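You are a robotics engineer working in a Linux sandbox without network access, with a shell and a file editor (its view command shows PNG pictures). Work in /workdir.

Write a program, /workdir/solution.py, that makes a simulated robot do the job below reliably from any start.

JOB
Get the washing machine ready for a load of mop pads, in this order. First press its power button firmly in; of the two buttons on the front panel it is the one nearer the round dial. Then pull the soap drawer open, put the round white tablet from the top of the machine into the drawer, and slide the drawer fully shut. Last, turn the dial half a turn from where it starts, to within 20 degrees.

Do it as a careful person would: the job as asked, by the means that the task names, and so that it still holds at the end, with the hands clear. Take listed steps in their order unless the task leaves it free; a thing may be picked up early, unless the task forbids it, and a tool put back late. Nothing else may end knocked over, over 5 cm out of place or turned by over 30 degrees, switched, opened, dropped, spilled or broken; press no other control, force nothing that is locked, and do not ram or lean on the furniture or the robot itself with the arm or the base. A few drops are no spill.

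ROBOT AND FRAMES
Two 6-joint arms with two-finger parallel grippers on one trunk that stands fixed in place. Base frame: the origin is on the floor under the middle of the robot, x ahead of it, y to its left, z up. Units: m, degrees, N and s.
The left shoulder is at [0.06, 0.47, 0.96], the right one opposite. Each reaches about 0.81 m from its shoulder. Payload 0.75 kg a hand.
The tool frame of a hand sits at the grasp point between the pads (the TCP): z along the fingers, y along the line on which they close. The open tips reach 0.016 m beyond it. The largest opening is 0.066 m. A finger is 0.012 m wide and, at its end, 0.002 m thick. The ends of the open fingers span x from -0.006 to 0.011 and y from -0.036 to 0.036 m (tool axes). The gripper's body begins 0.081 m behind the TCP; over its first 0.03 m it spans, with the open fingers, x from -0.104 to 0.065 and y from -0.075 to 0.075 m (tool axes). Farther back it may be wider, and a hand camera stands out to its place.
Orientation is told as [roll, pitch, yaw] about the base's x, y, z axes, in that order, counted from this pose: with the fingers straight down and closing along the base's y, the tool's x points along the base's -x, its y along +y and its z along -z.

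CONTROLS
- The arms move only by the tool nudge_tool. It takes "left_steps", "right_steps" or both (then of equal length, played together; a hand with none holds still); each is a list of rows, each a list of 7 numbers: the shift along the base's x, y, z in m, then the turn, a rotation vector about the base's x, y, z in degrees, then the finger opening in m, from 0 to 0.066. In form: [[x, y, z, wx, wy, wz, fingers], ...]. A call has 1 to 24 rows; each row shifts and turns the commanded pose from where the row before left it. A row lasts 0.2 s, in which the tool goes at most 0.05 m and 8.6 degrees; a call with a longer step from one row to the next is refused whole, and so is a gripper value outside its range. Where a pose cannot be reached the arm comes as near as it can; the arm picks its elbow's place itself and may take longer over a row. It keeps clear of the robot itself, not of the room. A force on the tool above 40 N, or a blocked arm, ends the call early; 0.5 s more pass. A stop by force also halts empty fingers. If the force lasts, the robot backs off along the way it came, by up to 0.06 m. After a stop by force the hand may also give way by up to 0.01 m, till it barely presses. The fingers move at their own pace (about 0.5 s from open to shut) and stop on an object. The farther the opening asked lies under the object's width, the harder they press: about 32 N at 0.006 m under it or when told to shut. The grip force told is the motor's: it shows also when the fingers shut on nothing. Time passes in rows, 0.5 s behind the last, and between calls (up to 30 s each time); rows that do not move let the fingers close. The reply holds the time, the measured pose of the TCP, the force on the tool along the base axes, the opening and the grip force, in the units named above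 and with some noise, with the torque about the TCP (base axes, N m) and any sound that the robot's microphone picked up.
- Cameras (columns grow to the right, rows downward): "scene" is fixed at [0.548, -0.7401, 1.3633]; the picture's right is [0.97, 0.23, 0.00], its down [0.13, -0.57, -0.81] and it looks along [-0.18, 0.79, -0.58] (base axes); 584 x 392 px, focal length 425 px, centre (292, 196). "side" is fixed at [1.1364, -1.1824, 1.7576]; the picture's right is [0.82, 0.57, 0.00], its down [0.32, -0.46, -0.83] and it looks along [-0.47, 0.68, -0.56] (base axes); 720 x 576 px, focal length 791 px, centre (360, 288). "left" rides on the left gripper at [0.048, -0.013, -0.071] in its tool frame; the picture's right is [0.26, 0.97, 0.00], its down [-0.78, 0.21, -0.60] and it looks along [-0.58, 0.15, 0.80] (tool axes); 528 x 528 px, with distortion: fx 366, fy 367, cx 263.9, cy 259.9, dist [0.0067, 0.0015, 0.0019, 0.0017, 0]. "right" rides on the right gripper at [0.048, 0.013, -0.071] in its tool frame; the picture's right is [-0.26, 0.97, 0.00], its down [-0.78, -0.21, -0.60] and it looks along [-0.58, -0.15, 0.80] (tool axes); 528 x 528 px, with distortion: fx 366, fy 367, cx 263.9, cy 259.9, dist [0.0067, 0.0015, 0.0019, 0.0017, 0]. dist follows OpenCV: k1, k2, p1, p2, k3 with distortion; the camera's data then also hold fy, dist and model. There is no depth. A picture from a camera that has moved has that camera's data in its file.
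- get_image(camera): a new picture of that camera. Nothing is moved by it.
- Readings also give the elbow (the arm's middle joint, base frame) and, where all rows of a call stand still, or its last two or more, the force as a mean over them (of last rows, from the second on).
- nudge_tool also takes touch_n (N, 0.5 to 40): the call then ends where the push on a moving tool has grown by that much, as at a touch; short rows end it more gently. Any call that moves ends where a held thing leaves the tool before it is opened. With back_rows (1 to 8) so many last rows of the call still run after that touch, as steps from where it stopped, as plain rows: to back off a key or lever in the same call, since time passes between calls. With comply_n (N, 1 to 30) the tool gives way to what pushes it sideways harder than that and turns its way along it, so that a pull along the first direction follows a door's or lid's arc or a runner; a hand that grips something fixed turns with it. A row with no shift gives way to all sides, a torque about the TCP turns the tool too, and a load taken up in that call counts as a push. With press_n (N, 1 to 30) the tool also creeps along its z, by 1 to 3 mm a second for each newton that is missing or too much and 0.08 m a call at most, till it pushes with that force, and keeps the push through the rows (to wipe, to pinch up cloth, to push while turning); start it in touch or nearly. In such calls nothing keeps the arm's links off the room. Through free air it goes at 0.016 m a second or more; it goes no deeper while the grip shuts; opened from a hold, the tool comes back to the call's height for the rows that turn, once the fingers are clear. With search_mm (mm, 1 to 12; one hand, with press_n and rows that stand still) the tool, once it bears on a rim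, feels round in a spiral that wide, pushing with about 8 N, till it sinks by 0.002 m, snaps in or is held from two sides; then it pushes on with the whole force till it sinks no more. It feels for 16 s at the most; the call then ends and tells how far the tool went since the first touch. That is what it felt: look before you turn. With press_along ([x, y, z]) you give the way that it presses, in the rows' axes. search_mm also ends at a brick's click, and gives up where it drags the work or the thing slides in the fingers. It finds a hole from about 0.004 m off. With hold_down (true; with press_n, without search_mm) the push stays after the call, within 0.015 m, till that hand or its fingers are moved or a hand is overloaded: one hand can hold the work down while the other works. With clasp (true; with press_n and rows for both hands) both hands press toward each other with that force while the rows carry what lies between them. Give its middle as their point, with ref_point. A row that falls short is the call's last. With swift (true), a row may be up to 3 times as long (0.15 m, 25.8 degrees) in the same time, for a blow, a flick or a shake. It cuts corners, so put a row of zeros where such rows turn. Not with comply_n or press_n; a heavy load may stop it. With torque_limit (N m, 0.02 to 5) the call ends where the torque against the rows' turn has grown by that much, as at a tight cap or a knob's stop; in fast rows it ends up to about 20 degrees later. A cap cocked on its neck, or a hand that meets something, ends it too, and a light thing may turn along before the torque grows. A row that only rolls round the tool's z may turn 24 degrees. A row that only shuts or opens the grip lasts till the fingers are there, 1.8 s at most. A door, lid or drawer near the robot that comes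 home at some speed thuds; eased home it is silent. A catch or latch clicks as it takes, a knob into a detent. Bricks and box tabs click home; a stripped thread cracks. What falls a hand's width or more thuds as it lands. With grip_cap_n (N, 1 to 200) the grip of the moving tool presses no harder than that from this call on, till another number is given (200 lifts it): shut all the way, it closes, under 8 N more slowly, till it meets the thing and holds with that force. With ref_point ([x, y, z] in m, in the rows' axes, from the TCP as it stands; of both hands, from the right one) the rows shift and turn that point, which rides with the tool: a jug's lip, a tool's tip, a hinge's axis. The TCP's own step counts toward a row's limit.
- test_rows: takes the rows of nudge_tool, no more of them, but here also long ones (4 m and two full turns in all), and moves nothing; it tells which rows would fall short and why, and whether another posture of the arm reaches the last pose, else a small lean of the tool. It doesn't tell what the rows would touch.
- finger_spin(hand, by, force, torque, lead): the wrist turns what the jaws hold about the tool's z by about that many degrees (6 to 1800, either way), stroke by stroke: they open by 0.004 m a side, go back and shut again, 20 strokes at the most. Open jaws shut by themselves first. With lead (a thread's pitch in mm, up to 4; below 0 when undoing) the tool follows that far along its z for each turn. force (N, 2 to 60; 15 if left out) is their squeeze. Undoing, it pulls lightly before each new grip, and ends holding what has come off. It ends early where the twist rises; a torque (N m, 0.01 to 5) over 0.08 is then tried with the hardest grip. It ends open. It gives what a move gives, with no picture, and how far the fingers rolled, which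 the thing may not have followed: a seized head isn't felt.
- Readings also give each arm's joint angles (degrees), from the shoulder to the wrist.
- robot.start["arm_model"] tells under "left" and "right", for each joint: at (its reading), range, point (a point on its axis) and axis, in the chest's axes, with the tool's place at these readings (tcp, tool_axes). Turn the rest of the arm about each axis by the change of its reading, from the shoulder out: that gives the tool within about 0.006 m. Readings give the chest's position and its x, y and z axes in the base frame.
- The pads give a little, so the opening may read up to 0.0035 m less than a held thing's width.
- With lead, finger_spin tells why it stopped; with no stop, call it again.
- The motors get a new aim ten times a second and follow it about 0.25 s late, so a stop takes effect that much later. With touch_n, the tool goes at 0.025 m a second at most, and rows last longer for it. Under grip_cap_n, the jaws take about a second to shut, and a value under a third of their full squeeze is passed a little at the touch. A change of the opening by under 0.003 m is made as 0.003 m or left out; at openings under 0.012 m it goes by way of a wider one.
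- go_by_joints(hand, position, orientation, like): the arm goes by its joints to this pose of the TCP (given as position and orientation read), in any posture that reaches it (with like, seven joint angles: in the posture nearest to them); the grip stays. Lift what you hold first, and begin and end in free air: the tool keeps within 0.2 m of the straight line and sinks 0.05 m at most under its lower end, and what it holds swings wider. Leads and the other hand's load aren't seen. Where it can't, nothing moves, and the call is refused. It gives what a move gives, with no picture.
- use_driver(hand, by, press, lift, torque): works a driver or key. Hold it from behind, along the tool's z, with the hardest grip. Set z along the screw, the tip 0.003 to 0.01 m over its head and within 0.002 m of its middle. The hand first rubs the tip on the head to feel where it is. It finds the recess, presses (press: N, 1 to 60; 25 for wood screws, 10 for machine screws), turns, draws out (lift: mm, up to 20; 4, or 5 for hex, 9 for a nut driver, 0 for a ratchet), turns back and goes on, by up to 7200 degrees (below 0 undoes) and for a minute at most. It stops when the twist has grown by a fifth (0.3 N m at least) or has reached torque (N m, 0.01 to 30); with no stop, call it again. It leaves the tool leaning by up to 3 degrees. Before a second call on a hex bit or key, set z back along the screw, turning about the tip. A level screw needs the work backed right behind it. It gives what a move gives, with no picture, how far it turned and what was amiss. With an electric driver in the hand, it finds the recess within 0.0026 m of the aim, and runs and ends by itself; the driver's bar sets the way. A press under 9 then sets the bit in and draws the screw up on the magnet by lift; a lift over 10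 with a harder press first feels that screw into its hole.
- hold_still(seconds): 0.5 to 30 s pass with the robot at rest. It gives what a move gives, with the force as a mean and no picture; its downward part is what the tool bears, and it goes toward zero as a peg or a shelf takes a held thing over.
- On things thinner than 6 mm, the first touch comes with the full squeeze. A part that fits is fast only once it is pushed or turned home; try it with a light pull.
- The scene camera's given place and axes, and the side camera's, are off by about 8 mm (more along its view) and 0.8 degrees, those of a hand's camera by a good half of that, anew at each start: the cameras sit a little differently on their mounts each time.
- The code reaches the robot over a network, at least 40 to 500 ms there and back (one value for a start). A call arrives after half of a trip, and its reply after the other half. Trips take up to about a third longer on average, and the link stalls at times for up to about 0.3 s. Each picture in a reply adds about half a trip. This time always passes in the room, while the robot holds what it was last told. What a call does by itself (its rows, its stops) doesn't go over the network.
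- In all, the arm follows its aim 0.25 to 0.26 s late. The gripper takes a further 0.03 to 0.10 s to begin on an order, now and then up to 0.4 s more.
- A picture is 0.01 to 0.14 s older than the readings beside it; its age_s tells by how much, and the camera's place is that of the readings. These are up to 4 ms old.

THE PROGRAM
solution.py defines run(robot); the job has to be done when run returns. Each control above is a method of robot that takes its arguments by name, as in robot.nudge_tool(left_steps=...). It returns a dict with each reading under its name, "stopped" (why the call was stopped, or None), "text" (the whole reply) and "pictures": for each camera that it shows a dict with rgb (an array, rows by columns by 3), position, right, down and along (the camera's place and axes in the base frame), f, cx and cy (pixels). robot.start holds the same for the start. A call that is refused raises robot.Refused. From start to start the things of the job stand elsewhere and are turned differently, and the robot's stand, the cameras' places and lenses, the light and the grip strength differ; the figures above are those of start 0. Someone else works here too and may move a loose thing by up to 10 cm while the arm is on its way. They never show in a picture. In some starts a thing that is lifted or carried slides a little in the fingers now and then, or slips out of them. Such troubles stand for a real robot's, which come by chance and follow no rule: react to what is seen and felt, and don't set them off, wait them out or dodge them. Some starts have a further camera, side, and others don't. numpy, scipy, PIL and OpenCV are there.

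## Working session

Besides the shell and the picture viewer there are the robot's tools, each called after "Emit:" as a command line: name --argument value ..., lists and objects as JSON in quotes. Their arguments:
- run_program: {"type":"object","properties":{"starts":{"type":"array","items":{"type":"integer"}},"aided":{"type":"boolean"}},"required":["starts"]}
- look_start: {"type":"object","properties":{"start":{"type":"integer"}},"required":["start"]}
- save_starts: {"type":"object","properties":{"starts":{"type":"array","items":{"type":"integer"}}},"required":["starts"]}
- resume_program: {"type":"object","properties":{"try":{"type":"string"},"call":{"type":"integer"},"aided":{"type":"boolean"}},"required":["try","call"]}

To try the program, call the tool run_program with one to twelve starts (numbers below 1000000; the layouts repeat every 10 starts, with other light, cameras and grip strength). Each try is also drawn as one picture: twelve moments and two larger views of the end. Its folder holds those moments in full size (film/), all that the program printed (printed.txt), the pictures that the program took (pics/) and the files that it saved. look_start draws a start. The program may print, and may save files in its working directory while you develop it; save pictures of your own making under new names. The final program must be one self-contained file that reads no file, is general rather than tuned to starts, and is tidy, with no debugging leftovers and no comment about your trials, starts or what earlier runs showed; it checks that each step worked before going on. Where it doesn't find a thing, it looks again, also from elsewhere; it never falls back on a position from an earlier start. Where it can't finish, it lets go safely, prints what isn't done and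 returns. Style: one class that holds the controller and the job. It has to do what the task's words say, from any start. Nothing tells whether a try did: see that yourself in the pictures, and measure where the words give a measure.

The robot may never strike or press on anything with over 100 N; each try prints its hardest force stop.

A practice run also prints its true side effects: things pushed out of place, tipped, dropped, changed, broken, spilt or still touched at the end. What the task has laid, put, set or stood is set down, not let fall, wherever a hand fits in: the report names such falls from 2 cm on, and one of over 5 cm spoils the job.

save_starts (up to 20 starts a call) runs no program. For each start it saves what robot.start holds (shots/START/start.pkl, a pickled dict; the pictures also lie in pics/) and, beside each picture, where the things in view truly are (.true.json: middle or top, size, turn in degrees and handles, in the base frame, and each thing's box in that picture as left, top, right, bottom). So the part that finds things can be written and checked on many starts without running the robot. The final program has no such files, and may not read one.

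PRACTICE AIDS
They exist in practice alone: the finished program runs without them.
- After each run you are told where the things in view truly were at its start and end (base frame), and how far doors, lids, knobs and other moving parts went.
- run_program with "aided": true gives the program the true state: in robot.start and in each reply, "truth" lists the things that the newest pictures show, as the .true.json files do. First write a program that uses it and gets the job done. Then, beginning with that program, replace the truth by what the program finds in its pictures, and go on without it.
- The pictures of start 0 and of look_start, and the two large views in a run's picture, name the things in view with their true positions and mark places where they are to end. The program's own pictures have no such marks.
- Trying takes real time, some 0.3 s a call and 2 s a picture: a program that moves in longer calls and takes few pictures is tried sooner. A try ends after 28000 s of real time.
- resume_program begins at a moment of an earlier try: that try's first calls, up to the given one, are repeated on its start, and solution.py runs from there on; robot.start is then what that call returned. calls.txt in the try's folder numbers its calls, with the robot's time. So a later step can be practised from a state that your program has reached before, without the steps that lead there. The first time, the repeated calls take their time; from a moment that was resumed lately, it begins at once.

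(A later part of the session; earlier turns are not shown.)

```bash
cd /workdir && ls && cat build.sh && wc -l src/* && cat src/a_head.py src/b_kin.py
```

```text
a.txt
b.txt
ba2.py
body.py
build.sh
cam.py
core.py
crops.py
det.py
dry.py
dry2.py
dry3.py
ds
ds.py
e1.py
e2.py
e3.py
e4.py
ed.py
fake.py
fing.py
fr.py
fr2.py
kin.py
lib.py
mba.py
mont.py
mp.pkl
ov.py
ovm.py
pics
pr.py
raw.py
rm.py
rp.py
runs
shots
smoke.py
sn.py
solution.py
src
src_v1
src_v2
start0
t1.py
t2.py
t3.py
t_find.py
t_move.py
t_plan.py
t_probe.py
t_reach.py
t_ref.py
tips0.py
tr.py
trk.py
zoom.py
cd /workdir; cat src/a_head.py src/b_kin.py src/c_see.py src/d_find.py src/e_job.py src/z_end.py > core.py
if [ "$1" = final ]; then cp core.py solution.py; else cat core.py src/debug.py > solution.py; fi
  128 src/a_head.py
  392 src/b_kin.py
  297 src/c_see.py
  243 src/d_find.py
  170 src/debug.py
  462 src/e_job.py
   17 src/resume.py
   34 src/tour.py
    3 src/z_end.py
 1746 total
"""Ready a washing machine: power on, tablet into the soap drawer, dial half a turn.

The arms' readings are only roughly true, so each hand finds its own place by fitting the
machine's edges to its camera's pictures just before it touches anything.

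Poses are 4x4 matrices. Unless said otherwise they are in the machine's frame: the origin is on
the floor under the dial, x runs to the right along the front panel, y into the machine, z up.
Lengths are in metres and angles in degrees.
"""
from contextlib import suppress
from itertools import product
from math import acos, atan2, cos, hypot, radians, sin
from types import SimpleNamespace as Bag

import cv2
import numpy as np
from scipy.spatial.transform import Rotation

X, Y, Z = np.eye(3)
HANDS = ("right", "left")

# The arms and grippers.
JOINT_LOW = np.array([-175, -104, 2, -175, -105, -175])
JOINT_HIGH = np.array([175, 70, 178, 175, 126, 175])
LINK, ELBOW_OFFSET, HAND_LENGTH = 0.3, 0.0596, 0.1997
PARKED = np.array([0.0, -15, 95, 0, 90, 0])
SWEEP = np.array([3, 3, 2, 1, 1, 0.6])  # how far each joint moves the hand, compared with the others
FINGERS_DOWN = np.diag([-1.0, 1, -1])
OPEN = 0.066
TIP = np.array([0.003, 0, 0.016])
PADS = np.array([0.003, 0, 0.009])
BODY_BALLS = np.array([(0, y, -0.087, 0.018) for y in np.linspace(-0.06, 0.06, 7)]
                      + [(0.05, y, -0.092, 0.018) for y in (-0.015, 0.015)]
                      + [(-0.08, 0, -0.113, 0.033), (-0.04, 0, -0.12, 0.025)]
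                      + [(0, 0, z, 0.038) for z in (-0.125, -0.16, -0.2)])
FINGER_HULL = np.array([(8, 0, 16), (-2.2, 0, 16), (8, 2, 16), (16.5, 20, -26), (16.5, 4, -26), (-26, 6, -48),
                        (-26, 28, -48), (28, 6, -48), (28, 28, -48), (-20, 7, -65), (-20, 28, -65),
                        (15, 7, -65), (15, 28, -65)]) / 1000
# How far an arm may be from its readings (six joints, then a shift) and how that drifts in a long move.
ARM_ERROR = np.array([0.7, 0.7, 0.8, 2.8, 2.6, 2.8, 0.005, 0.005, 0.004])
ARM_DRIFT = np.array([0.3, 0.3, 0.4, 0.7, 0.7, 0.7, 0.0015, 0.0015, 0.0015])

# The machine and the tablet.
HALF_WIDTH, DEPTH, LID = 0.3, 0.552, 0.85
LID_CORNERS = (-HALF_WIDTH, 0), (HALF_WIDTH, DEPTH)
LID_LOW, BODY_TOP = 0.8294, 0.7257
PANEL_Y, PANEL_LEFT, PANEL_LOW, PANEL_TOP = 0.005, -0.0762, 0.7284, 0.8263
DISPLAY = np.array([(0.1301, 0, 0.7816), (0.2773, 0, 0.7816), (0.2773, 0, 0.812), (0.1301, 0, 0.812)])
BUTTON = np.array([0.155, -0.005, 0.76])
DIAL = np.array([0, -0.02, 0.776])
DIAL_WIDTH, DIAL_CAP_RADIUS, DIAL_RANGE = 0.0515, 0.0208, 315
DRAWER_X, DRAWER_Y, DRAWER_TOP = (-0.293, -0.08), (-0.0009, 0.0157), 0.8247
HANDLE_X, HANDLE_Y, HANDLE_Z, HANDLE_HEIGHT = (-0.243, -0.129), -0.0245, 0.754, 0.023
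TUB_WALLS, TUB_RIM = (-0.2729, -0.1857, -0.1414, -0.099), 0.814
TUB_X, TUB_FLOOR = -0.227, 0.741
TABLET_RADIUS, TABLET_HEIGHT = 0.02, 0.02

DIRECTIONS = 16  # edges in pictures are sorted into so many directions


def spin(vector):
    """Rotation matrix of a rotation vector."""
    return cv2.Rodrigues(np.radians(np.asarray(vector, float)))[0]


def spin_of(matrix):
    """Rotation vector of a rotation matrix."""
    return Rotation.from_matrix(matrix[:3, :3]).as_rotvec(degrees=True)


def pose(rotation=np.eye(3), place=(0, 0, 0)):
    result = np.eye(4)
    result[:3, :3], result[:3, 3] = rotation, place
    return result


def shifted(start, shift):
    return pose(place=shift) @ start


def backed(start, distance):
    """The pose drawn back along its own z."""
    return start @ pose(place=-distance * Z)


def offset(start, change):
    """The pose turned in place by change[:3] and shifted by change[3:]."""
    return pose(spin(change[:3]) @ start[:3, :3], start[:3, 3] + change[3:])


def difference(start, end):
    """The change for which offset(start, change) is end."""
    return np.r_[spin_of(end[:3, :3] @ start[:3, :3].T), end[:3, 3] - start[:3, 3]]


def line(start, end, step, turn):
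    """Poses on the straight way from start (left out) to end."""
    change = difference(start, end)
    count = int(max(np.linalg.norm(change[:3]) / turn, np.linalg.norm(change[3:]) / step)) + 1
    return [offset(start, change * k / count) for k in range(1, count + 1)]


def carried(frame, points):
    return points @ frame[:3, :3].T + frame[:3, 3]


def attitude(yaw, pitch, roll):
    """Tool axes. With all zero the fingers point into the machine, the camera under them."""
    return spin(yaw * Z) @ spin(-pitch * X) @ np.column_stack([-Z, -X, Y]) @ spin(roll * Z)


class WasherJob:
    """The robot's controller and the job."""

    def __init__(self, robot):
        self.robot = robot
        self.reading = robot.start
        self.random = np.random.default_rng(0)
        self.chest = np.array(robot.start["chest position"])
        self.machine = np.eye(4)  # its pose in the base frame
        self.drawer = 0.0         # how far it is out
        self.tablet = None        # its middle, while it is known to lie on the lid
        self.tray = None          # its low and high corner
        self.arms = {hand: Bag(aim=self.joints(hand), bias=np.zeros(6), opening=OPEN, held=None,
                               error=np.zeros(9), doubt=np.diag(ARM_ERROR ** 2), mount=None, given_mount=None)
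                     for hand in HANDS}


    # ---- Kinematics ----

    def joints(self, hand):
        return np.delete(np.array(self.reading[hand + "_joint angles"], float), 2)

    def width(self, hand):
        return self.reading[hand + "_gripper_width"]

    def shoulder(self, hand):
        return self.chest + [0.06, -0.47 if hand == "right" else 0.47, 0]

    def read_pose(self, hand):
        """The tool's pose in the base frame, as the motors tell it."""
        turn = Rotation.from_euler("xyz", self.reading[hand + "_orientation"], degrees=True)
        return pose(turn.as_matrix() @ FINGERS_DOWN, self.reading[hand + "_position"])

    def links(self, hand, q):
        """Elbow, wrist and tool pose in the base frame."""
        side = 1 if hand == "right" else -1
        base = spin(side * q[0] * Z)
        upper, lower = base @ spin(q[1] * Y), base @ spin((q[1] + q[2]) * Y)
        elbow = self.shoulder(hand) + upper @ [ELBOW_OFFSET, 0, LINK]
        wrist = elbow + LINK * lower[:, 2]
        tool = lower @ spin(side * q[3] * Z) @ spin(q[4] * Y) @ spin(side * q[5] * Z)
        return elbow, wrist, pose(tool, wrist + HAND_LENGTH * tool[:, 2])

    def forward(self, hand, q):
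        return self.links(hand, q)[2]

    def solve(self, hand, goal, bend):
        """Readings that put the tool at goal, the wrist bent to the given side; None if too far."""
        side, error = 1 if hand == "right" else -1, self.arms[hand].error
        tool = self.machine @ goal
        x, y, z = tool[:3, 3] - HAND_LENGTH * tool[:3, 2] - self.shoulder(hand) - error[6:]
        upper, kink = hypot(LINK, ELBOW_OFFSET), atan2(ELBOW_OFFSET, LINK)
        stretch = (x * x + y * y + z * z - upper ** 2 - LINK ** 2) / (2 * upper * LINK)
        if abs(stretch) >= 1:
            return None
        fold = acos(stretch)
        lean = atan2(hypot(x, y), z) - atan2(LINK * sin(fold), upper + LINK * stretch) - kink
        heading, lean, fold = np.degrees([atan2(y, x), lean, fold + kink])
        rest = (spin(heading * Z) @ spin((lean + fold) * Y)).T @ tool[:3, :3]
        wrist = np.degrees([side * atan2(bend * rest[1, 2], bend * rest[0, 2]),
                            bend * acos(np.clip(rest[2, 2], -1, 1)),
                            side * atan2(bend * rest[2, 1], -bend * rest[2, 0])])
        return np.r_[side * heading, lean, fold, wrist] - error[:6]

    def true_pose(self, hand, read=None, error=None):
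        """Where the tool is believed to be: its read pose with the arm's error put right."""
        q = self.joints(hand)
        read = self.read_pose(hand) if read is None else read
        error = self.arms[hand].error if error is None else error
        change = self.forward(hand, q + error[:6]) @ np.linalg.inv(self.forward(hand, q))
        return np.linalg.inv(self.machine) @ shifted(change @ read, error[6:])

    # ---- Planning ----

    def obstacles(self, out):
        """Boxes (middles, half sizes) round the machine, its drawer that far out, and the things on it."""
        boxes = [(-HALF_WIDTH, 0, 0, HALF_WIDTH, DEPTH, LID),
                 (-0.24, -0.07, 0.2, 0.24, 0, 0.677),                   # door
                 (-0.027, -0.024, 0.749, 0.027, 0, 0.803),              # dial
                 (-0.298, -out, 0.728, -0.079, 0.02 - out, 0.826),      # drawer's front
                 (-0.245, -0.026 - out, 0.743, -0.127, -out, 0.767),    # its handle
                 (-0.275, -out, 0.735, -0.097, 0.02, 0.815),            # its tub
                 (-2, DEPTH + 0.05, 0, 2, 2, 2.5)]                      # wall
        if self.tray is not None:
            boxes.append((*self.tray[0], LID, *self.tray[1], LID + 0.026))
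        if self.tablet is not None:
            boxes.append((*(self.tablet[:2] - 0.02), LID, *(self.tablet[:2] + 0.02), LID + 0.02))
        boxes = np.array(boxes)
        return (boxes[:, :3] + boxes[:, 3:]) / 2, (boxes[:, 3:] - boxes[:, :3]) / 2

    def balls(self, hand, q, fingers=True):
        """Middles (base frame) and radii of balls that cover the forearm and the hand."""
        arm = self.arms[hand]
        elbow, wrist, tool = self.links(hand, q + arm.error[:6])
        balls = [BODY_BALLS]
        if fingers:
            balls += [[(0.003, side * (arm.opening / 2 + y), z, radius)] for side in (-1, 1)
                      for y, z, radius in ((0, 0.01, 0.007), (0.008, -0.015, 0.012), (0.015, -0.05, 0.022))]
        if fingers and arm.held is not None:
            balls.append([(0.003, 0, 0.005, TABLET_RADIUS)])
        balls = np.vstack(balls)
        places = np.vstack([carried(tool, balls[:, :3]), np.linspace(wrist, elbow, 8)])
        return places + arm.error[6:], np.r_[balls[:, 3], np.full(8, 0.038)]

    def surroundings(self, hand, other_parked=False, out=None):
        """What an arm has to keep clear of; out is the drawer's place, if not the present one."""
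        other = self.other(hand)
        places, radii = self.balls(other, PARKED if other_parked else self.joints(other))
        posts = np.array([self.shoulder(hand), self.shoulder(other)]
                         + [self.chest + [-0.1, 0, z] for z in np.arange(-0.1, 0.8, 0.07)])
        return Bag(boxes=self.obstacles(self.drawer if out is None else out), frame=np.linalg.inv(self.machine),
                   places=np.vstack([places, posts]), radii=np.r_[radii + 0.02, np.full(len(posts), 0.07)])

    def gaps(self, hand, q, world, fingers=True):
        """How far each of an arm's balls is from the nearest obstacle."""
        places, radii = self.balls(hand, q, fingers)

        def to_boxes(points, middles, halves):
            outside = np.abs(points[:, None] - middles) - halves
            return (np.linalg.norm(np.maximum(outside, 0), axis=2) + np.minimum(outside.max(2), 0)).min(1)

        beam = to_boxes(places, self.chest + [[0, 0, -0.16]], np.array([[0.172, 0.61, 0.035]]))
        robot = (np.linalg.norm(places[:, None] - world.places, axis=2) - world.radii).min(1)
        things = to_boxes(carried(world.frame, places), *world.boxes)
        return np.minimum(np.minimum(beam, robot), things) - radii

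    def clearance(self, hand, q, world, fingers=True):
        return self.gaps(hand, q, world, fingers).min()

    @staticmethod
    def other(hand):
        return "left" if hand == "right" else "right"

    def ease(self, hand, path, bend):
        """How well the joints suit a path of poses, from 0 (at a limit) to 1, and their angles."""
        angles = []
        for goal in path:
            angles.append(self.solve(hand, goal, bend))
            if angles[-1] is None:
                return -1, None
        q = np.array(angles)
        if np.abs(np.diff(q, axis=0)).max(initial=0) > 100:
            return -1, None
        room = np.minimum(q - JOINT_LOW, JOINT_HIGH - q).min(0) / [20, 5, 10, 14, 12, 14]
        return min(1, room.min(), (q[:, 2].min() - 20) / 22, (np.abs(q[:, 4]).min() - 6) / 14), q

    def best_of(self, options, bends=(1, -1), fingers=False, out=None):
        """The best of the options (hand, path, cost) by reach, clearance and cost; None if none will do."""
        worlds = {hand: self.surroundings(hand, True, out) for hand in HANDS}
        best = None
        for option, bend in product(sorted(options, key=lambda option: option.cost), bends):
            needed = max(0.15, best.worth + option.cost if best else 0)
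            if needed >= 1:
                break
            ease, q = self.ease(option.hand, option.path, bend)
            if ease > needed:
                room = min(self.clearance(option.hand, at, worlds[option.hand], fingers) for at in q)
                ease = min(ease, room / (0.04 if fingers else 0.016))
            if ease > needed:
                best = Bag(**vars(option), bend=bend, q=q, ease=ease, worth=ease - option.cost)
        return best

    def choose(self, options, what, **limits):
        plan = self.best_of(options, **limits)
        if plan is None:
            raise RuntimeError(f"no arm can reach {what}")
        return plan

    def route(self, hand, goal, direct=True):
        """Joint angles to pass through on a free way to goal, which is the last of them."""
        start, world = self.joints(hand), self.surroundings(hand)
        ends = [(end, self.clearance(hand, end, world)) for end in (start, goal)]

        def free_share(a, b):
            for share in np.linspace(0, 1, int(np.abs((b - a) * SWEEP).max() / 6) + 2):
                q = a + share * (b - a)
                needed = min(room - 0.004 + margin / 80 * np.abs(q - end).max() for end, room in ends)
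                if self.clearance(hand, q, world) < min(margin, needed):
                    return 0.7 * share
            return 1

        for margin in (0.05, 0.04, 0.03, 0.02):
            if direct and free_share(start, goal) == 1:
                return [goal]
            way = self.connect(start, goal, free_share)
            if way:
                while len(way) > 3:
                    spare = [k for k in range(1, len(way) - 1) if free_share(way[k - 1], way[k + 1]) == 1]
                    if not spare:
                        break
                    del way[spare[0]]
                return way[1:]
        raise RuntimeError(f"no free way for the {hand} arm")

    def connect(self, start, goal, free_share):
        """Grow a tree of free moves from each end toward random places, till both get to the same one.

        The places lie above the straight way at first, and more and more often round the trees' own ends.
        """
        trees = [[start]], [[goal]]
        for spread in np.linspace(0.2, 1.5, 400):
            middle = start + self.random.random() * (goal - start)
            if self.random.random() < spread - 0.5:
                tree = trees[self.random.integers(2)]
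                middle, spread = tree[self.random.integers(len(tree))][-1], 0.5
            lift = np.array([0, -30, 0, 0, 0, 0]) + self.random.normal(size=6) * [20, 15, 20, 25, 25, 20]
            via = np.clip(middle + spread * lift, JOINT_LOW + 6, JOINT_HIGH - 6)
            via[2], shares = max(via[2], 35), []
            for tree in trees:
                way = min(tree, key=lambda way: np.linalg.norm((via - way[-1]) * SWEEP))
                shares.append(free_share(way[-1], via))
                if shares[-1] > 0.1:
                    tree.append(way + [way[-1] + shares[-1] * (via - way[-1])])
            if min(shares) == 1:
                return trees[0][-1] + trees[1][-1][-2::-1]
        return None

    # ---- Motion ----

    def take(self, reply):
        """Keep a reply's readings. The more an arm has moved, the less its error is known."""
        before = {hand: self.joints(hand) for hand in HANDS}
        self.reading = reply
        for hand, arm in self.arms.items():
            travel = min(np.abs(self.joints(hand) - before[hand]).max() / 90, 1)
            arm.doubt = arm.doubt + np.diag(travel * ARM_DRIFT ** 2)

    def go_by_joints(self, hand, goal):
        """Go straight to these joint angles, in legs short enough for the robot. False if stopped on the way."""
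        start = self.joints(hand)
        tools = [self.forward(hand, q) for q in np.linspace(start, goal, 13)]
        turning = sum(np.linalg.norm(difference(a, b)[:3]) for a, b in zip(tools, tools[1:]))
        legs = int(max(turning / 80, np.abs((goal - start) / [40, 40, 40, 70, 70, 90]).max())) + 1
        self.arms[hand].bias = np.zeros(6)
        for q in np.linspace(start, goal, legs + 1)[1:]:
            q[4] = np.copysign(max(abs(q[4]), 4), q[4])  # a straight wrist leaves the posture open
            aim = np.clip(q - np.where(goal > start, *self.lag(hand, q)), JOINT_LOW, JOINT_HIGH)
            tool = self.forward(hand, aim)
            angles = Rotation.from_matrix(tool[:3, :3] @ FINGERS_DOWN).as_euler("xyz", degrees=True)
            self.take(self.robot.go_by_joints(hand=hand, position=tool[:3, 3].tolist(),
                                              orientation=angles.tolist(), like=np.insert(aim, 2, 0).tolist()))
            if not self.arrived(hand, aim):
                return False
        return True

    def resting_aim(self, hand):
        """The aim with which the arm stays where it is, pushing nowhere."""
        q = self.joints(hand)
        return q - np.mean(self.lag(hand, q), axis=0)

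    def arrived(self, hand, aim):
        """Note the arm's aim after a move. False if the move was cut short, which resets the aim."""
        short = self.reading["stopped"] or "out of reach" in self.reading["text"]
        self.arms[hand].aim = self.resting_aim(hand) if short else aim
        return not short

    def withdraw(self, hand):
        """Slide out of a tight place, step by step toward where there is more room."""
        world, bend, path = self.surroundings(hand), np.sign(self.joints(hand)[4]), [self.true_pose(hand)]
        steps = [0.012 * np.array(way) / np.linalg.norm(way) for way in product((-1, 0, 1), repeat=3) if any(way)]

        def crowding(tool):
            q = self.solve(hand, tool, bend)
            if q is None or (q < JOINT_LOW + 1).any() or (q > JOINT_HIGH - 1).any():
                return np.inf
            return np.exp(-self.gaps(hand, q, world) / 0.008).sum()

        while len(path) < 20 and crowding(path[-1]) > 0.03:
            best = min((shifted(path[-1], step) for step in steps), key=crowding)
            if crowding(best) >= crowding(path[-1]):
                break
            path.append(best)
        if len(path) > 1:
            self.glide(hand, *path[1:])

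    def travel(self, hand, goal):
        """Go through free air to these joint angles, by another way if the first does not work."""
        for attempt in range(4):
            self.withdraw(hand)
            try:
                if all(self.go_by_joints(hand, via) for via in self.route(hand, goal, attempt == 0)):
                    return
            except self.robot.Refused:
                continue
            if self.has_lost_tablet(hand):
                return
        raise RuntimeError(f"the {hand} arm cannot get through")

    def has_lost_tablet(self, hand):
        return self.arms[hand].held is not None and self.width(hand) < 0.015

    def park(self, hand):
        if np.abs(self.joints(hand) - PARKED).max() > 5:
            self.travel(hand, PARKED)

    def go_to(self, plan):
        """Take the plan's hand to the start of its path, with the other one out of the way."""
        self.park(self.other(plan.hand))
        self.withdraw(plan.hand)
        if self.arms[plan.hand].held is None and self.width(plan.hand) < OPEN - 0.003:
            self.grip(plan.hand, OPEN)
        self.travel(plan.hand, plan.q[0])

    def close_in(self, plan):
        """Go to the path's first pose and then its second, looking at both."""
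        self.go_to(plan)
        self.look(plan.hand)
        for _ in range(3):
            self.settle(plan.hand, plan.path[1])
            view = self.look(plan.hand)
            if np.linalg.norm(difference(self.true_pose(plan.hand), plan.path[1])[3:]) < 0.005:
                break
        return view

    def lag(self, hand, q):
        """How far each joint rests beyond its aim after a rising and after a falling move."""
        elbow = LINK * sin(radians(q[1])) + ELBOW_OFFSET * cos(radians(q[1]))
        wrist = elbow + LINK * sin(radians(q[1] + q[2]))
        rising = np.array([-0.16, 1.3 * elbow, 0, -0.14, -0.1, -0.08])
        falling = np.array([0.15, 0.8 + 1.9 * elbow + 2.9 * wrist, 0.78, 0, 0.34, 0.1])
        return rising + self.arms[hand].bias, falling + self.arms[hand].bias

    def send(self, hand, aims):
        """Run rows through these aims (joint angles). False if the call was cut short."""
        arm, rows = self.arms[hand], []
        last = self.forward(hand, arm.aim)
        for aim in aims:
            for tool in line(last, self.forward(hand, aim), 0.04, 8):
                change, last = difference(last, tool), tool
                rows.append([*change[3:].tolist(), *change[:3].tolist(), arm.opening])
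        for first in range(0, len(rows), 24):
            self.take(self.robot.nudge_tool(**{hand + "_steps": rows[first:first + 24]}))
            if not self.arrived(hand, aims[-1]):
                return False
        return True

    def glide(self, hand, *goals, step=0.015, free=True):
        """Move in straight lines through the goals, aiming past each joint's friction. False if cut short.

        A move that is free of contact also teaches the arm's bias.
        """
        arm, q, here = self.arms[hand], self.joints(hand), self.true_pose(hand)
        bend, aim, aims = np.sign(q[4]), arm.aim, []
        driven = np.zeros(6, bool)
        for goal in goals:
            for tool in line(here, goal, step, 5):
                wanted = self.solve(hand, tool, bend)
                if wanted is None or np.abs(wanted - q).max() > 45:
                    return False
                rising, falling = self.lag(hand, wanted)
                moves = np.abs(wanted - q) > 0.1
                lag = np.where(wanted > q, rising, falling)
                if not aims:
                    aims.append(np.where(moves, q - lag, aim))
                aim = np.where(moves, wanted - lag, np.clip(aim, q - falling, q - rising))
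                q, driven = np.where(moves, wanted, q), driven | moves
                aims.append(aim)
            here = goal
        done = self.send(hand, aims)
        if done and free:
            arm.bias = np.clip(arm.bias + 0.5 * driven * (self.joints(hand) - q), -1.5, 1.5)
        return done

    def settle(self, hand, goal, within=0.002):
        """Glide to a pose and correct what is left over."""
        for _ in range(4):
            if not self.glide(hand, goal):
                return False
            if np.linalg.norm(difference(self.true_pose(hand), goal)[3:]) < within:
                break
        return True

    def back_off(self, hand, *goals):
        """Glide away from a touch, again if the force that is left of it stops the arm."""
        for goal in goals:
            for _ in range(3):
                if self.glide(hand, goal, step=0.01):
                    break

    def grip(self, hand, opening):
        """Set the fingers, again if that is cut short; returns the width they come to."""
        self.arms[hand].opening = opening
        for _ in range(3):
            if self.send(hand, [self.arms[hand].aim] * 2):
                break
        return self.width(hand)

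    def let_go(self, hand, opening):
        """Take the strain off the arm, so that it does not spring, and open the fingers."""
        self.send(hand, [self.resting_aim(hand)])
        self.arms[hand].held = None
        self.grip(hand, opening)

    def press(self, hand, touch, beyond):
        """Creep in along y from just short of the touch pose, till the push is firmly above the friction."""
        def push():
            return -np.dot(self.reading[hand + "_contact_force"], self.machine[:3, 1])

        self.settle(hand, shifted(touch, -0.012 * Y), 0.003)
        depth, friction, clicked = -0.01, [push()], False
        while depth < beyond and self.glide(hand, shifted(touch, depth * Y), free=False):
            rise = push() - np.percentile(friction[:7], 65)
            clicked = clicked or "click" in str(self.reading.get("heard"))
            strained = np.linalg.norm(self.reading[hand + "_contact_force"]) > 32
            if push() > 21 and rise > (4 if strained else 6 if clicked else 8):
                return
            friction.append(push())
            depth += 0.0006 if clicked or rise > 3 else 0.0012
```

```bash
cd /workdir && cat src/e_job.py src/z_end.py
```

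```text
    # ---- The power button ----

    def plan_power(self):
        options = []
        for hand, yaw, pitch in product(HANDS, range(-40, 41, 10), (12, 20, 28, 36)):
            turn = attitude(yaw, pitch, 0)
            touch = pose(turn, BUTTON - turn @ (TIP - 0.001 * X))
            path = [shifted(backed(touch, 0.11), 0.02 * Z), backed(touch, 0.05), touch, shifted(touch, 0.008 * Y)]
            options.append(Bag(hand=hand, path=path, cost=hypot(yaw, pitch) / 70))
        return self.choose(options, "the power button")

    def press_power(self):
        """Press the button with the shut fingers' tips, till the display is seen to be lit."""
        for _ in range(3):
            plan = self.plan_power()
            hand = plan.hand
            self.close_in(plan)
            self.grip(hand, 0)
            self.press(hand, plan.path[2], 0.014)
            self.back_off(hand, shifted(plan.path[2], -0.02 * Y), plan.path[1])
            self.grip(hand, OPEN)
            self.glide(hand, plan.path[0])
            if self.display_is_lit(self.look(hand)):
                return
            if self.display_is_lit(self.look_at(hand, DISPLAY.mean(0), "the display", pitches=(15, 30, 45))):
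                return
        raise RuntimeError("the display does not light up")

    # ---- The drawer ----

    @staticmethod
    def tips_toward(turn, direction, opening):
        """How far the fingertips' corners reach from the TCP in a direction."""
        corners = TIP + np.array(list(product((-0.005, 0.005), (-opening / 2 - 0.002, opening / 2 + 0.002), [0])))
        return (corners @ turn.T @ direction).max()

    def plan_pull(self):
        options = []
        for hand, yaw, pitch, roll, x, out in product(HANDS, range(-56, 57, 7), (0, 8, 16), (-90, 90),
                                                      (-0.152, -0.185, -0.218), (0.19, 0.18, 0.17, 0.16)):
            turn = attitude(yaw, pitch, roll)
            place = np.array([x, 0, HANDLE_Z]) - turn @ (0.003, 0, 0.006)
            place[1] = -self.drawer - 0.005 - self.tips_toward(turn, Y, 0.048)
            hold = pose(turn, place)
            pulled = shifted(hold, (self.drawer - out) * Y)
            path = [shifted(backed(hold, 0.09), 0.03 * Z), backed(hold, 0.045), hold, pulled, backed(pulled, 0.028)]
            if self.drawer > 0.06:
                path[0] = shifted(backed(hold, 0.045), 0.05 * Z)
            options.append(Bag(hand=hand, path=path, out=out, cost=hypot(yaw, 1.5 * pitch) / 90 + 20 * (0.19 - out)))
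        return self.choose(options, "the drawer's handle")

    def pull_drawer(self, plan):
        """Pinch the handle and pull, each stretch starting from where the runner has taken the hand."""
        hand = plan.hand
        self.close_in(plan)
        self.grip(hand, 0.048)
        self.settle(hand, shifted(plan.path[2], -0.008 * Y))
        self.glide(hand, plan.path[2], step=0.004)
        if abs(self.grip(hand, 0) - HANDLE_HEIGHT) < 0.009:
            shut_at = self.true_pose(hand)[1, 3] + self.drawer
            for _ in range(10):
                stretch = shifted(self.true_pose(hand), -min(plan.out - self.drawer, 0.035) * Y)
                moved = self.glide(hand, stretch, step=0.008, free=False)
                if self.width(hand) < HANDLE_HEIGHT / 2:
                    break
                self.drawer = max(0, shut_at - self.true_pose(hand)[1, 3])
                if not moved or self.drawer > plan.out - 0.004:
                    break
        self.let_go(hand, 0.048)
        self.back_off(hand, backed(self.true_pose(hand), 0.028))

    def check_drawer(self, hand):
        """Look down at the drawer and note how far it is out."""
        for pitches in ((75, 90), (60,), (45, 100)):
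            point = np.array([-0.19, -self.drawer / 2 - 0.01, 0.8])
            out = self.measure_drawer(self.look_at(hand, point, "the drawer", pitches=pitches))
            if out is not None:
                self.drawer = out
                return
        raise RuntimeError("the drawer is not seen")

    def open_drawer(self):
        for _ in range(3):
            plan = self.plan_pull()
            self.pull_drawer(plan)
            self.check_drawer(plan.hand)
            if self.drawer > max(0.15, plan.out - 0.03):
                return
        raise RuntimeError("the drawer does not come out far enough")

    def plan_push(self, out):
        options = []
        for hand, yaw, pitch, x in product(HANDS, range(-40, 41, 10), (15, 25, 35, 45), (-0.12, -0.185, -0.25)):
            turn = attitude(yaw, pitch, 0)
            place = np.array([x, 0, 0.797]) - turn @ TIP
            place[1] = -self.tips_toward(turn, Y, 0)
            home = pose(turn, place)
            ready = shifted(home, -(out + 0.02) * Y)
            path = [shifted(ready, 0.05 * Z - 0.02 * Y), ready, home, shifted(home, 0.008 * Y)]
            options.append(Bag(hand=hand, path=path, cost=hypot(yaw, pitch) / 100 + abs(x + 0.185)))
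        return self.choose(options, "the drawer's front", out=0)

    def shut_drawer(self):
        """Ease the drawer home with the shut fingers' tips, till it is seen to be flush."""
        for _ in range(3):
            plan = self.plan_push(self.drawer)
            hand, home = plan.hand, plan.path[2]
            self.go_to(plan)
            self.register(self.view(hand))
            self.grip(hand, 0)
            self.settle(hand, plan.path[1], 0.004)
            if self.glide(hand, shifted(home, -0.015 * Y), step=0.007, free=False):
                self.press(hand, home, 0.016)
            short = home[1, 3] - self.true_pose(hand)[1, 3]
            self.drawer = short if short > 0.012 else 0.0
            self.back_off(hand, shifted(self.true_pose(hand), -0.05 * Y))
            self.check_drawer(hand)
            if self.drawer < 0.005:
                self.drawer = 0.0
                return
        raise RuntimeError("the drawer does not shut")

    # ---- The tablet ----

    def find_tablet(self):
        """Find the tablet on the lid, looking from other places if it is not in view."""
        self.survey_lid(self.all_views())
        for hand, x in (("right", 0.15), ("left", -0.15), ("right", -0.1), ("left", 0.1)):
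            if self.tablet is not None:
                return
            with suppress(RuntimeError):
                self.look_at(hand, np.array([x, 0.12, LID]), "the lid", (0.25, 0.35, 0.45), (60, 75))
            self.survey_lid(self.all_views())
        if self.tablet is None:
            raise RuntimeError("the tablet is not on the lid")

    def hold_on(self, turn, middle):
        """The tool pose with these axes that has the lying tablet between the pads."""
        hold = pose(turn, middle - turn @ TIP)
        gap = hold[2, 3] - self.tips_toward(turn, -Z, 0) - (middle[2] - TABLET_HEIGHT / 2)
        return backed(hold, (gap - 0.0035) / turn[2, 2])

    def from_tray(self, places):
        """How far places are outside the tray's rim; below zero if inside."""
        if self.tray is None:
            return np.ones(len(places))
        return np.maximum(self.tray[0] - places[:, :2], places[:, :2] - self.tray[1]).max(1)

    def from_shoulder(self, hand, places):
        """The level way from a shoulder to places."""
        return (places - carried(np.linalg.inv(self.machine), self.shoulder(hand))) * [1, 1, 0]

    def plan_pick(self, hand, middle):
        """A grip as steep as the arm can make; the farthest ones take only the tablet's upper part."""
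        options, (x, y, _) = [], self.from_shoulder(hand, middle)
        fingers = np.array([(0, y, z) for y in (-0.04, 0.04) for z in (0.016, -0.002, -0.02)])
        slopes = [*product((90, 80, 70, 62, 55, 49, 43, 38, 34, 28, 22), [0]), (31, 0.003), (28, 0.007), (26, 0.01)]
        for yaw, (pitch, lift) in product(np.degrees(atan2(-x, y)) + np.arange(-180, 180, 15), slopes):
            hold = shifted(self.hold_on(attitude(yaw, pitch, 0), middle), lift * Z)
            gap = np.abs(self.from_tray(carried(hold, fingers))).min()
            path = [shifted(backed(hold, 0.05), 0.035 * Z), backed(hold, 0.04), hold, shifted(hold, 0.035 * Z)]
            cost = (90 - pitch) / 100 + 30 * lift + 40 * max(0, 0.015 - gap)
            options.append(Bag(hand=hand, path=path, far=pitch < 40, cost=cost))
        return self.best_of(options, bends=(1,)) or self.best_of(options, bends=(-1,))

    def plan_place(self, hand, held):
        """Where the hand sets the tablet down; held is the tablet's pose in the tool's frame."""
        options = []
        for side, twist, lean, nod, spare in product((-90, 90), (0, -8, 8), range(-32, 33, 8), (0, 5, 10, 15),
                                                     (0.003, 0.01)):
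            turn = spin(nod * X) @ spin(twist * Z) @ attitude(side, 90 - lean, 0)
            tilt = acos(min(1, abs((turn @ held[:3, 2])[2])))
            height = TABLET_RADIUS * sin(tilt) + TABLET_HEIGHT / 2 * cos(tilt) + spare
            along = min(-self.drawer / 2, -0.088) + 0.1 * sin(radians(nod))
            middle = np.array([TUB_X + 0.015 * turn[0, 2], along, TUB_FLOOR + height])
            down = pose(turn, middle - turn @ held[:3, 3])
            mouth = backed(down, 0.035)
            path = [shifted(mouth, 0.09 * Z), shifted(mouth, 0.035 * Z), mouth, down]
            cost = tilt / 2 + (lean / 45) ** 2 + abs(twist) / 80 + nod / 50 + 40 * (spare - 0.003)
            options.append(Bag(hand=hand, path=path, cost=cost))
        return self.best_of(options)

    def held_pose(self, tool):
        """The lying tablet's pose in the frame of a tool that grips it, and so centres it."""
        held = np.linalg.inv(tool) @ pose(place=self.tablet)
        held[1, 3] = 0
        return held

    def plan_tablet(self):
        """The pick for a hand that can also reach the drawer or, failing that, for any hand."""
        def worth(pick):
            place = self.plan_place(pick.hand, self.held_pose(pick.path[2]))
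            return min(pick.worth, place.worth) if place else pick.worth - 1.5

        plan = max(filter(None, (self.plan_pick(hand, self.tablet) for hand in HANDS)), key=worth, default=None)
        if plan is None:
            raise RuntimeError("no arm can reach the tablet")
        return plan

    def sight_tablet(self, hand):
        """Measure the lying tablet from a hand close by. False if it is no longer where it was."""
        view = self.view(hand)
        self.register(view)
        before, self.tablet = self.tablet, self.spot_tablet([view], LID, *LID_CORNERS)
        return self.tablet is not None and np.linalg.norm(self.tablet - before) < 0.02

    def draw_nearer(self, hand):
        """Lay the just gripped tablet where the hand can get a better grip. False if there is no such place."""
        hold = self.true_pose(hand)
        middle = (hold @ self.arms[hand].held)[:3, 3]
        spots = middle + np.array(list(product(*[np.linspace(-0.06, 0.06, 13)] * 2, [0])))
        free = (np.abs(spots[:, 0]) < HALF_WIDTH - 0.03) & (spots[:, 1] > 0.03)
        free &= self.from_tray(spots) >= min(0.05, *self.from_tray(middle[None]))
        far = np.where(free, np.linalg.norm(self.from_shoulder(hand, spots), axis=1), np.inf)
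        if far.min() > np.linalg.norm(self.from_shoulder(hand, middle)) - 0.02:
            return False
        down = shifted(hold, spots[far.argmin()] - middle + 0.001 * Z)
        self.glide(hand, shifted(hold, 0.012 * Z), shifted(down, 0.012 * Z), down, step=0.005)
        self.let_go(hand, OPEN)
        self.back_off(hand, shifted(backed(self.true_pose(hand), 0.05), 0.035 * Z))
        return True

    def pick_tablet(self):
        """Lift the tablet off the lid; returns the hand that holds it, or None if that takes another try."""
        if self.tablet is None:
            self.find_tablet()
        plan = self.plan_tablet()
        hand, grip = plan.hand, shifted(plan.path[2], -self.tablet)
        self.go_to(plan)
        for distance in (0.05, 0.01):
            if not self.sight_tablet(hand):
                break
            self.settle(hand, backed(shifted(grip, self.tablet), distance))
        else:
            hold = shifted(grip, self.tablet)
            self.glide(hand, hold, step=0.004)
            gripped = abs(self.grip(hand, 0) - 2 * TABLET_RADIUS) < 0.006
            self.arms[hand].held, self.tablet = self.held_pose(self.true_pose(hand)), None
            if gripped and plan.far and self.draw_nearer(hand):
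                return None
            if gripped:
                self.back_off(hand, shifted(hold, 0.035 * Z))
                return hand
            self.let_go(hand, OPEN)
        self.back_off(hand, plan.path[0])
        return None

    def plan_handover(self, giver):
        """Poses in the air for both hands, the taker's fingers across the giver's."""
        taker, held = self.other(giver), self.arms[giver].held
        side, from_base, plans = 1 if giver == "right" else -1, np.linalg.inv(self.machine), []
        for x, y, yaw, pitch, roll, give_bend in product((0.4, 0.47), (-0.06, 0.06), (10, 25, 40), (-20, 0, 20),
                                                         range(0, 360, 45), (1, -1)):
            give = from_base @ pose(attitude(90 - side * (90 + yaw), pitch, roll), (x, y, LID + 0.19))
            give_ease, give_q = self.ease(giver, [give, backed(give, 0.06)], give_bend)
            if give_ease < 0.8:
                continue
            tablet = give @ held
            axis, across = tablet[:3, 2] * -np.sign(held[2, 2]), give[:3, 1]
            for way, bend in product((1, -1), (1, -1)):
                turn = np.column_stack([way * across, way * np.cross(axis, across), axis])
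                take = pose(turn, tablet[:3, 3] - turn @ PADS)
                ease, q = self.ease(taker, [backed(take, 0.1), take], bend)
                if ease > 0.3:
                    worth = min(ease, give_ease) - (abs(give_q[0, 4]) + abs(q[0, 4])) / 1000
                    plans.append(Bag(give_q=give_q[0], take_q=q[0], turn=turn, worth=worth))
        if not plans:
            raise RuntimeError("the hands cannot meet")
        return max(plans, key=lambda plan: plan.worth)

    def hand_over(self, giver):
        """Pass the tablet to the other hand; returns the hand that had it last."""
        taker, plan = self.other(giver), self.plan_handover(giver)
        self.grip(taker, OPEN)
        self.travel(giver, plan.give_q)
        if not self.has_lost_tablet(giver):
            self.travel(taker, plan.take_q)
        tablet = self.true_pose(giver) @ self.arms[giver].held
        middle = tablet[:3, 3]
        for _ in range(3):
            for distance, slack in ((0.05, 0.01), (0.025, 0.003)):
                if self.has_lost_tablet(giver):
                    return giver
                view = self.view(taker)
                self.find_grain(view, 0.1)
                seen = self.measure_tablet(view, middle, tablet[:3, 2], np.full(3, slack), 1000)
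                if seen.score < 0.55:
                    break
                middle = seen.middle
                take = pose(plan.turn, middle - plan.turn @ PADS)
                self.settle(taker, backed(take, distance))
            else:
                self.glide(taker, take, step=0.005)
                if abs(self.grip(taker, 0) - 2 * TABLET_RADIUS) < 0.006:
                    self.arms[taker].held = pose(place=PADS)
                    self.let_go(giver, OPEN)
                    self.back_off(giver, backed(self.true_pose(giver), 0.06))
                    return taker
                self.let_go(taker, OPEN)
            self.back_off(taker, backed(self.true_pose(taker), 0.03))
        raise RuntimeError("the tablet cannot be passed to the other hand")

    def carry(self, plan):
        """Carry the tablet to the start of a path, low over the lid as far as the arm can."""
        hand, here, options = plan.hand, self.true_pose(plan.hand), []
        if here[1, 3] > 0 and np.sign(self.joints(hand)[4]) == plan.bend:
            for yaw, pitch, x in product(range(-180, 180, 15), (80, 65, 55, 45), (TUB_X, -0.16)):
                via = pose(attitude(yaw, pitch, 0), (x, 0.03, max(here[2, 3], LID + 0.05)))
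                turning = sum(np.linalg.norm(difference(via, end)[:3]) for end in (here, plan.path[0]))
                path = [here] + line(here, via, 0.1, 30) + line(via, plan.path[0], 0.06, 30)
                options.append(Bag(hand=hand, path=path, cost=turning / 400 + x - TUB_X))
        low = self.best_of(options, bends=(plan.bend,))
        self.park(self.other(hand))
        if not (low and self.glide(hand, *low.path[1:])) and not self.has_lost_tablet(hand):
            self.travel(hand, plan.q[0])

    def set_down(self, hand):
        """Lower the tablet into the drawer and let go of it there, unless it is lost on the way."""
        plan = self.plan_place(hand, self.arms[hand].held)
        if plan is None:
            raise RuntimeError("no arm can reach into the drawer")
        self.carry(plan)
        for goal in plan.path[1:3]:
            if self.has_lost_tablet(hand):
                return
            self.register(self.view(hand))
            self.settle(hand, goal, 0.003)
        self.glide(hand, plan.path[3], step=0.004)
        self.let_go(hand, 2 * TABLET_RADIUS + 0.009)
        self.back_off(hand, *plan.path[2::-1])

    def tablet_is_in_drawer(self, hand):
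        low, high = np.array([TUB_X - 0.035, 0.03 - self.drawer]), np.array([TUB_X + 0.035, 0.17 - self.drawer])
        for distances, pitches in (((0.2, 0.26), (90, 100)), ((0.23, 0.3), (80, 105))):
            view = self.look_at(hand, np.r_[(low + high) / 2, TUB_FLOOR], "the drawer", distances, pitches)
            if self.spot_tablet([view], TUB_FLOOR, low, high) is not None:
                return True
        return False

    def load_tablet(self):
        """Bring the tablet to the drawer, picking it up anew if it is moved or slips."""
        self.tablet = None
        for _ in range(10):
            hand = self.pick_tablet()
            if hand is None:
                continue
            if not self.has_lost_tablet(hand) and self.plan_place(hand, self.arms[hand].held) is None:
                hand = self.hand_over(hand)
            if not self.has_lost_tablet(hand):
                self.set_down(hand)
            if self.has_lost_tablet(hand):
                self.arms[hand].held = None
                self.survey_lid(self.all_views())
            if self.tablet is None and self.tablet_is_in_drawer(hand):
                return
        raise RuntimeError("the tablet does not get into the drawer")

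    def put_back(self, hand):
        """Lay the held tablet on a free place of the lid."""
        spots = np.array([(x, 0.04, LID + TABLET_HEIGHT / 2 + 0.002) for x in np.linspace(-0.25, 0.25, 7)])
        plans = [self.plan_pick(hand, spot) for spot in spots[self.from_tray(spots) > 0.03]]
        plan = max(filter(None, plans), key=lambda plan: plan.worth, default=None)
        if plan is None:
            raise RuntimeError("there is nowhere to lay the tablet down")
        self.go_to(plan)
        self.register(self.view(hand))
        self.settle(hand, plan.path[3], 0.003)
        self.glide(hand, plan.path[2], step=0.003)
        self.let_go(hand, OPEN)
        self.back_off(hand, plan.path[3], plan.path[0])

    # ---- The dial ----

    @staticmethod
    def round_dial(start, angle):
        """The pose turned clockwise about the dial's axis."""
        return pose(place=DIAL) @ pose(spin(angle * Y)) @ pose(place=-DIAL) @ start

    def strokes(self, angle, leans, rolls, counts):
        """Ways to grip the dial, leaning off its axis, and turn it by an even part of the angle."""
        for lean, side, roll, count in product(leans, (1, -1), rolls, counts):
            stroke = angle / count
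            if count > 1 and abs(stroke) < 12:
                continue
            turn = attitude(0, side * lean, 0)
            place = DIAL - turn @ (0.003 * lean / 37, 0, 0.008)
            place[1] = -0.0055 - self.tips_toward(turn, Y, OPEN)
            angles = roll + np.linspace(0, stroke, int(abs(stroke) / 30) + 3)
            turning = [self.round_dial(pose(turn, place), part) for part in angles]
            path = [backed(turning[0], 0.09), backed(turning[0], 0.04), *turning, backed(turning[-1], 0.04)]
            yield from (Bag(hand=hand, path=path, stroke=stroke, cost=lean / 60 + count / 15) for hand in HANDS)

    def plan_stroke(self, angle):
        """One or a few long strokes if an arm can make them, else short ones with the hand leaning more."""
        plan = self.best_of(self.strokes(angle, (0, 10, 18), range(0, 360, 15), (1, 2, 3)))
        if plan and plan.ease > 0.4:
            return plan
        return self.choose(self.strokes(angle, range(19, 41, 3), range(0, 360, 6), (1, 2, 3, 4, 5, 6, 8, 12)),
                           "the dial")

    def read_dial(self, hand):
        """The dial's angle, seen from where the hand is or else from farther back."""
        for _ in range(3):
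            angle = self.pointer_angle(self.look(hand))
            if angle is not None:
                return angle
            self.glide(hand, backed(self.true_pose(hand), 0.025))
        raise RuntimeError("the dial's mark is not seen")

    def turn_dial(self):
        """Turn the dial in as many strokes as it takes, reading its mark after each."""
        start, turned, wanted = None, 0, 180
        for _ in range(20):
            plan = self.plan_stroke(wanted - turned)
            hand = plan.hand
            self.close_in(plan)
            if start is None:
                start = self.read_dial(hand)
                if (start + 20) % 360 - 20 + wanted > DIAL_RANGE + 10:
                    wanted = -wanted
                    continue
            self.settle(hand, backed(plan.path[2], 0.008))
            self.glide(hand, plan.path[2], step=0.004)
            if abs(self.grip(hand, 0) - DIAL_WIDTH) < 0.006:
                hold = self.true_pose(hand)
                angles = np.linspace(0, plan.stroke, int(abs(plan.stroke) / 5) + 2)[1:]
                self.glide(hand, *(self.round_dial(hold, angle) for angle in angles), free=False)
            self.let_go(hand, OPEN)
            self.back_off(hand, backed(self.true_pose(hand), 0.04))
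            expected = turned + plan.stroke / 2
            turned = expected + (self.read_dial(hand) - start - expected + 180) % 360 - 180
            if abs(wanted - turned) < 9:
                return
        raise RuntimeError(f"the dial has turned by {abs(turned):.0f} degrees")

    # ---- The job ----

    def clear_hands(self):
        """Put down or let go of whatever is still held, and park both arms."""
        for hand, arm in self.arms.items():
            if arm.held is not None and not self.has_lost_tablet(hand):
                self.put_back(hand)
            elif arm.opening == 0 and self.width(hand) > 0.01:
                self.let_go(hand, min(OPEN, self.width(hand) + 0.025))
        for hand in HANDS:
            self.park(hand)

    def run(self):
        steps = [("find the machine", self.find_machine), ("press the power button", self.press_power),
                 ("open the soap drawer", self.open_drawer), ("put the tablet into the drawer", self.load_tablet),
                 ("shut the drawer", self.shut_drawer), ("turn the dial half a turn", self.turn_dial)]
        try:
            while steps:
                steps[0][1]()
                print(f"Done: {steps.pop(0)[0]}.")
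        except Exception as trouble:
            print(f"Stopped: {trouble}. Not done: {', '.join(name for name, _ in steps)}.")
        try:
            self.clear_hands()
        except Exception as trouble:
            print(f"The hands are not clear: {trouble}.")


def run(robot):
    WasherJob(robot).run()
```

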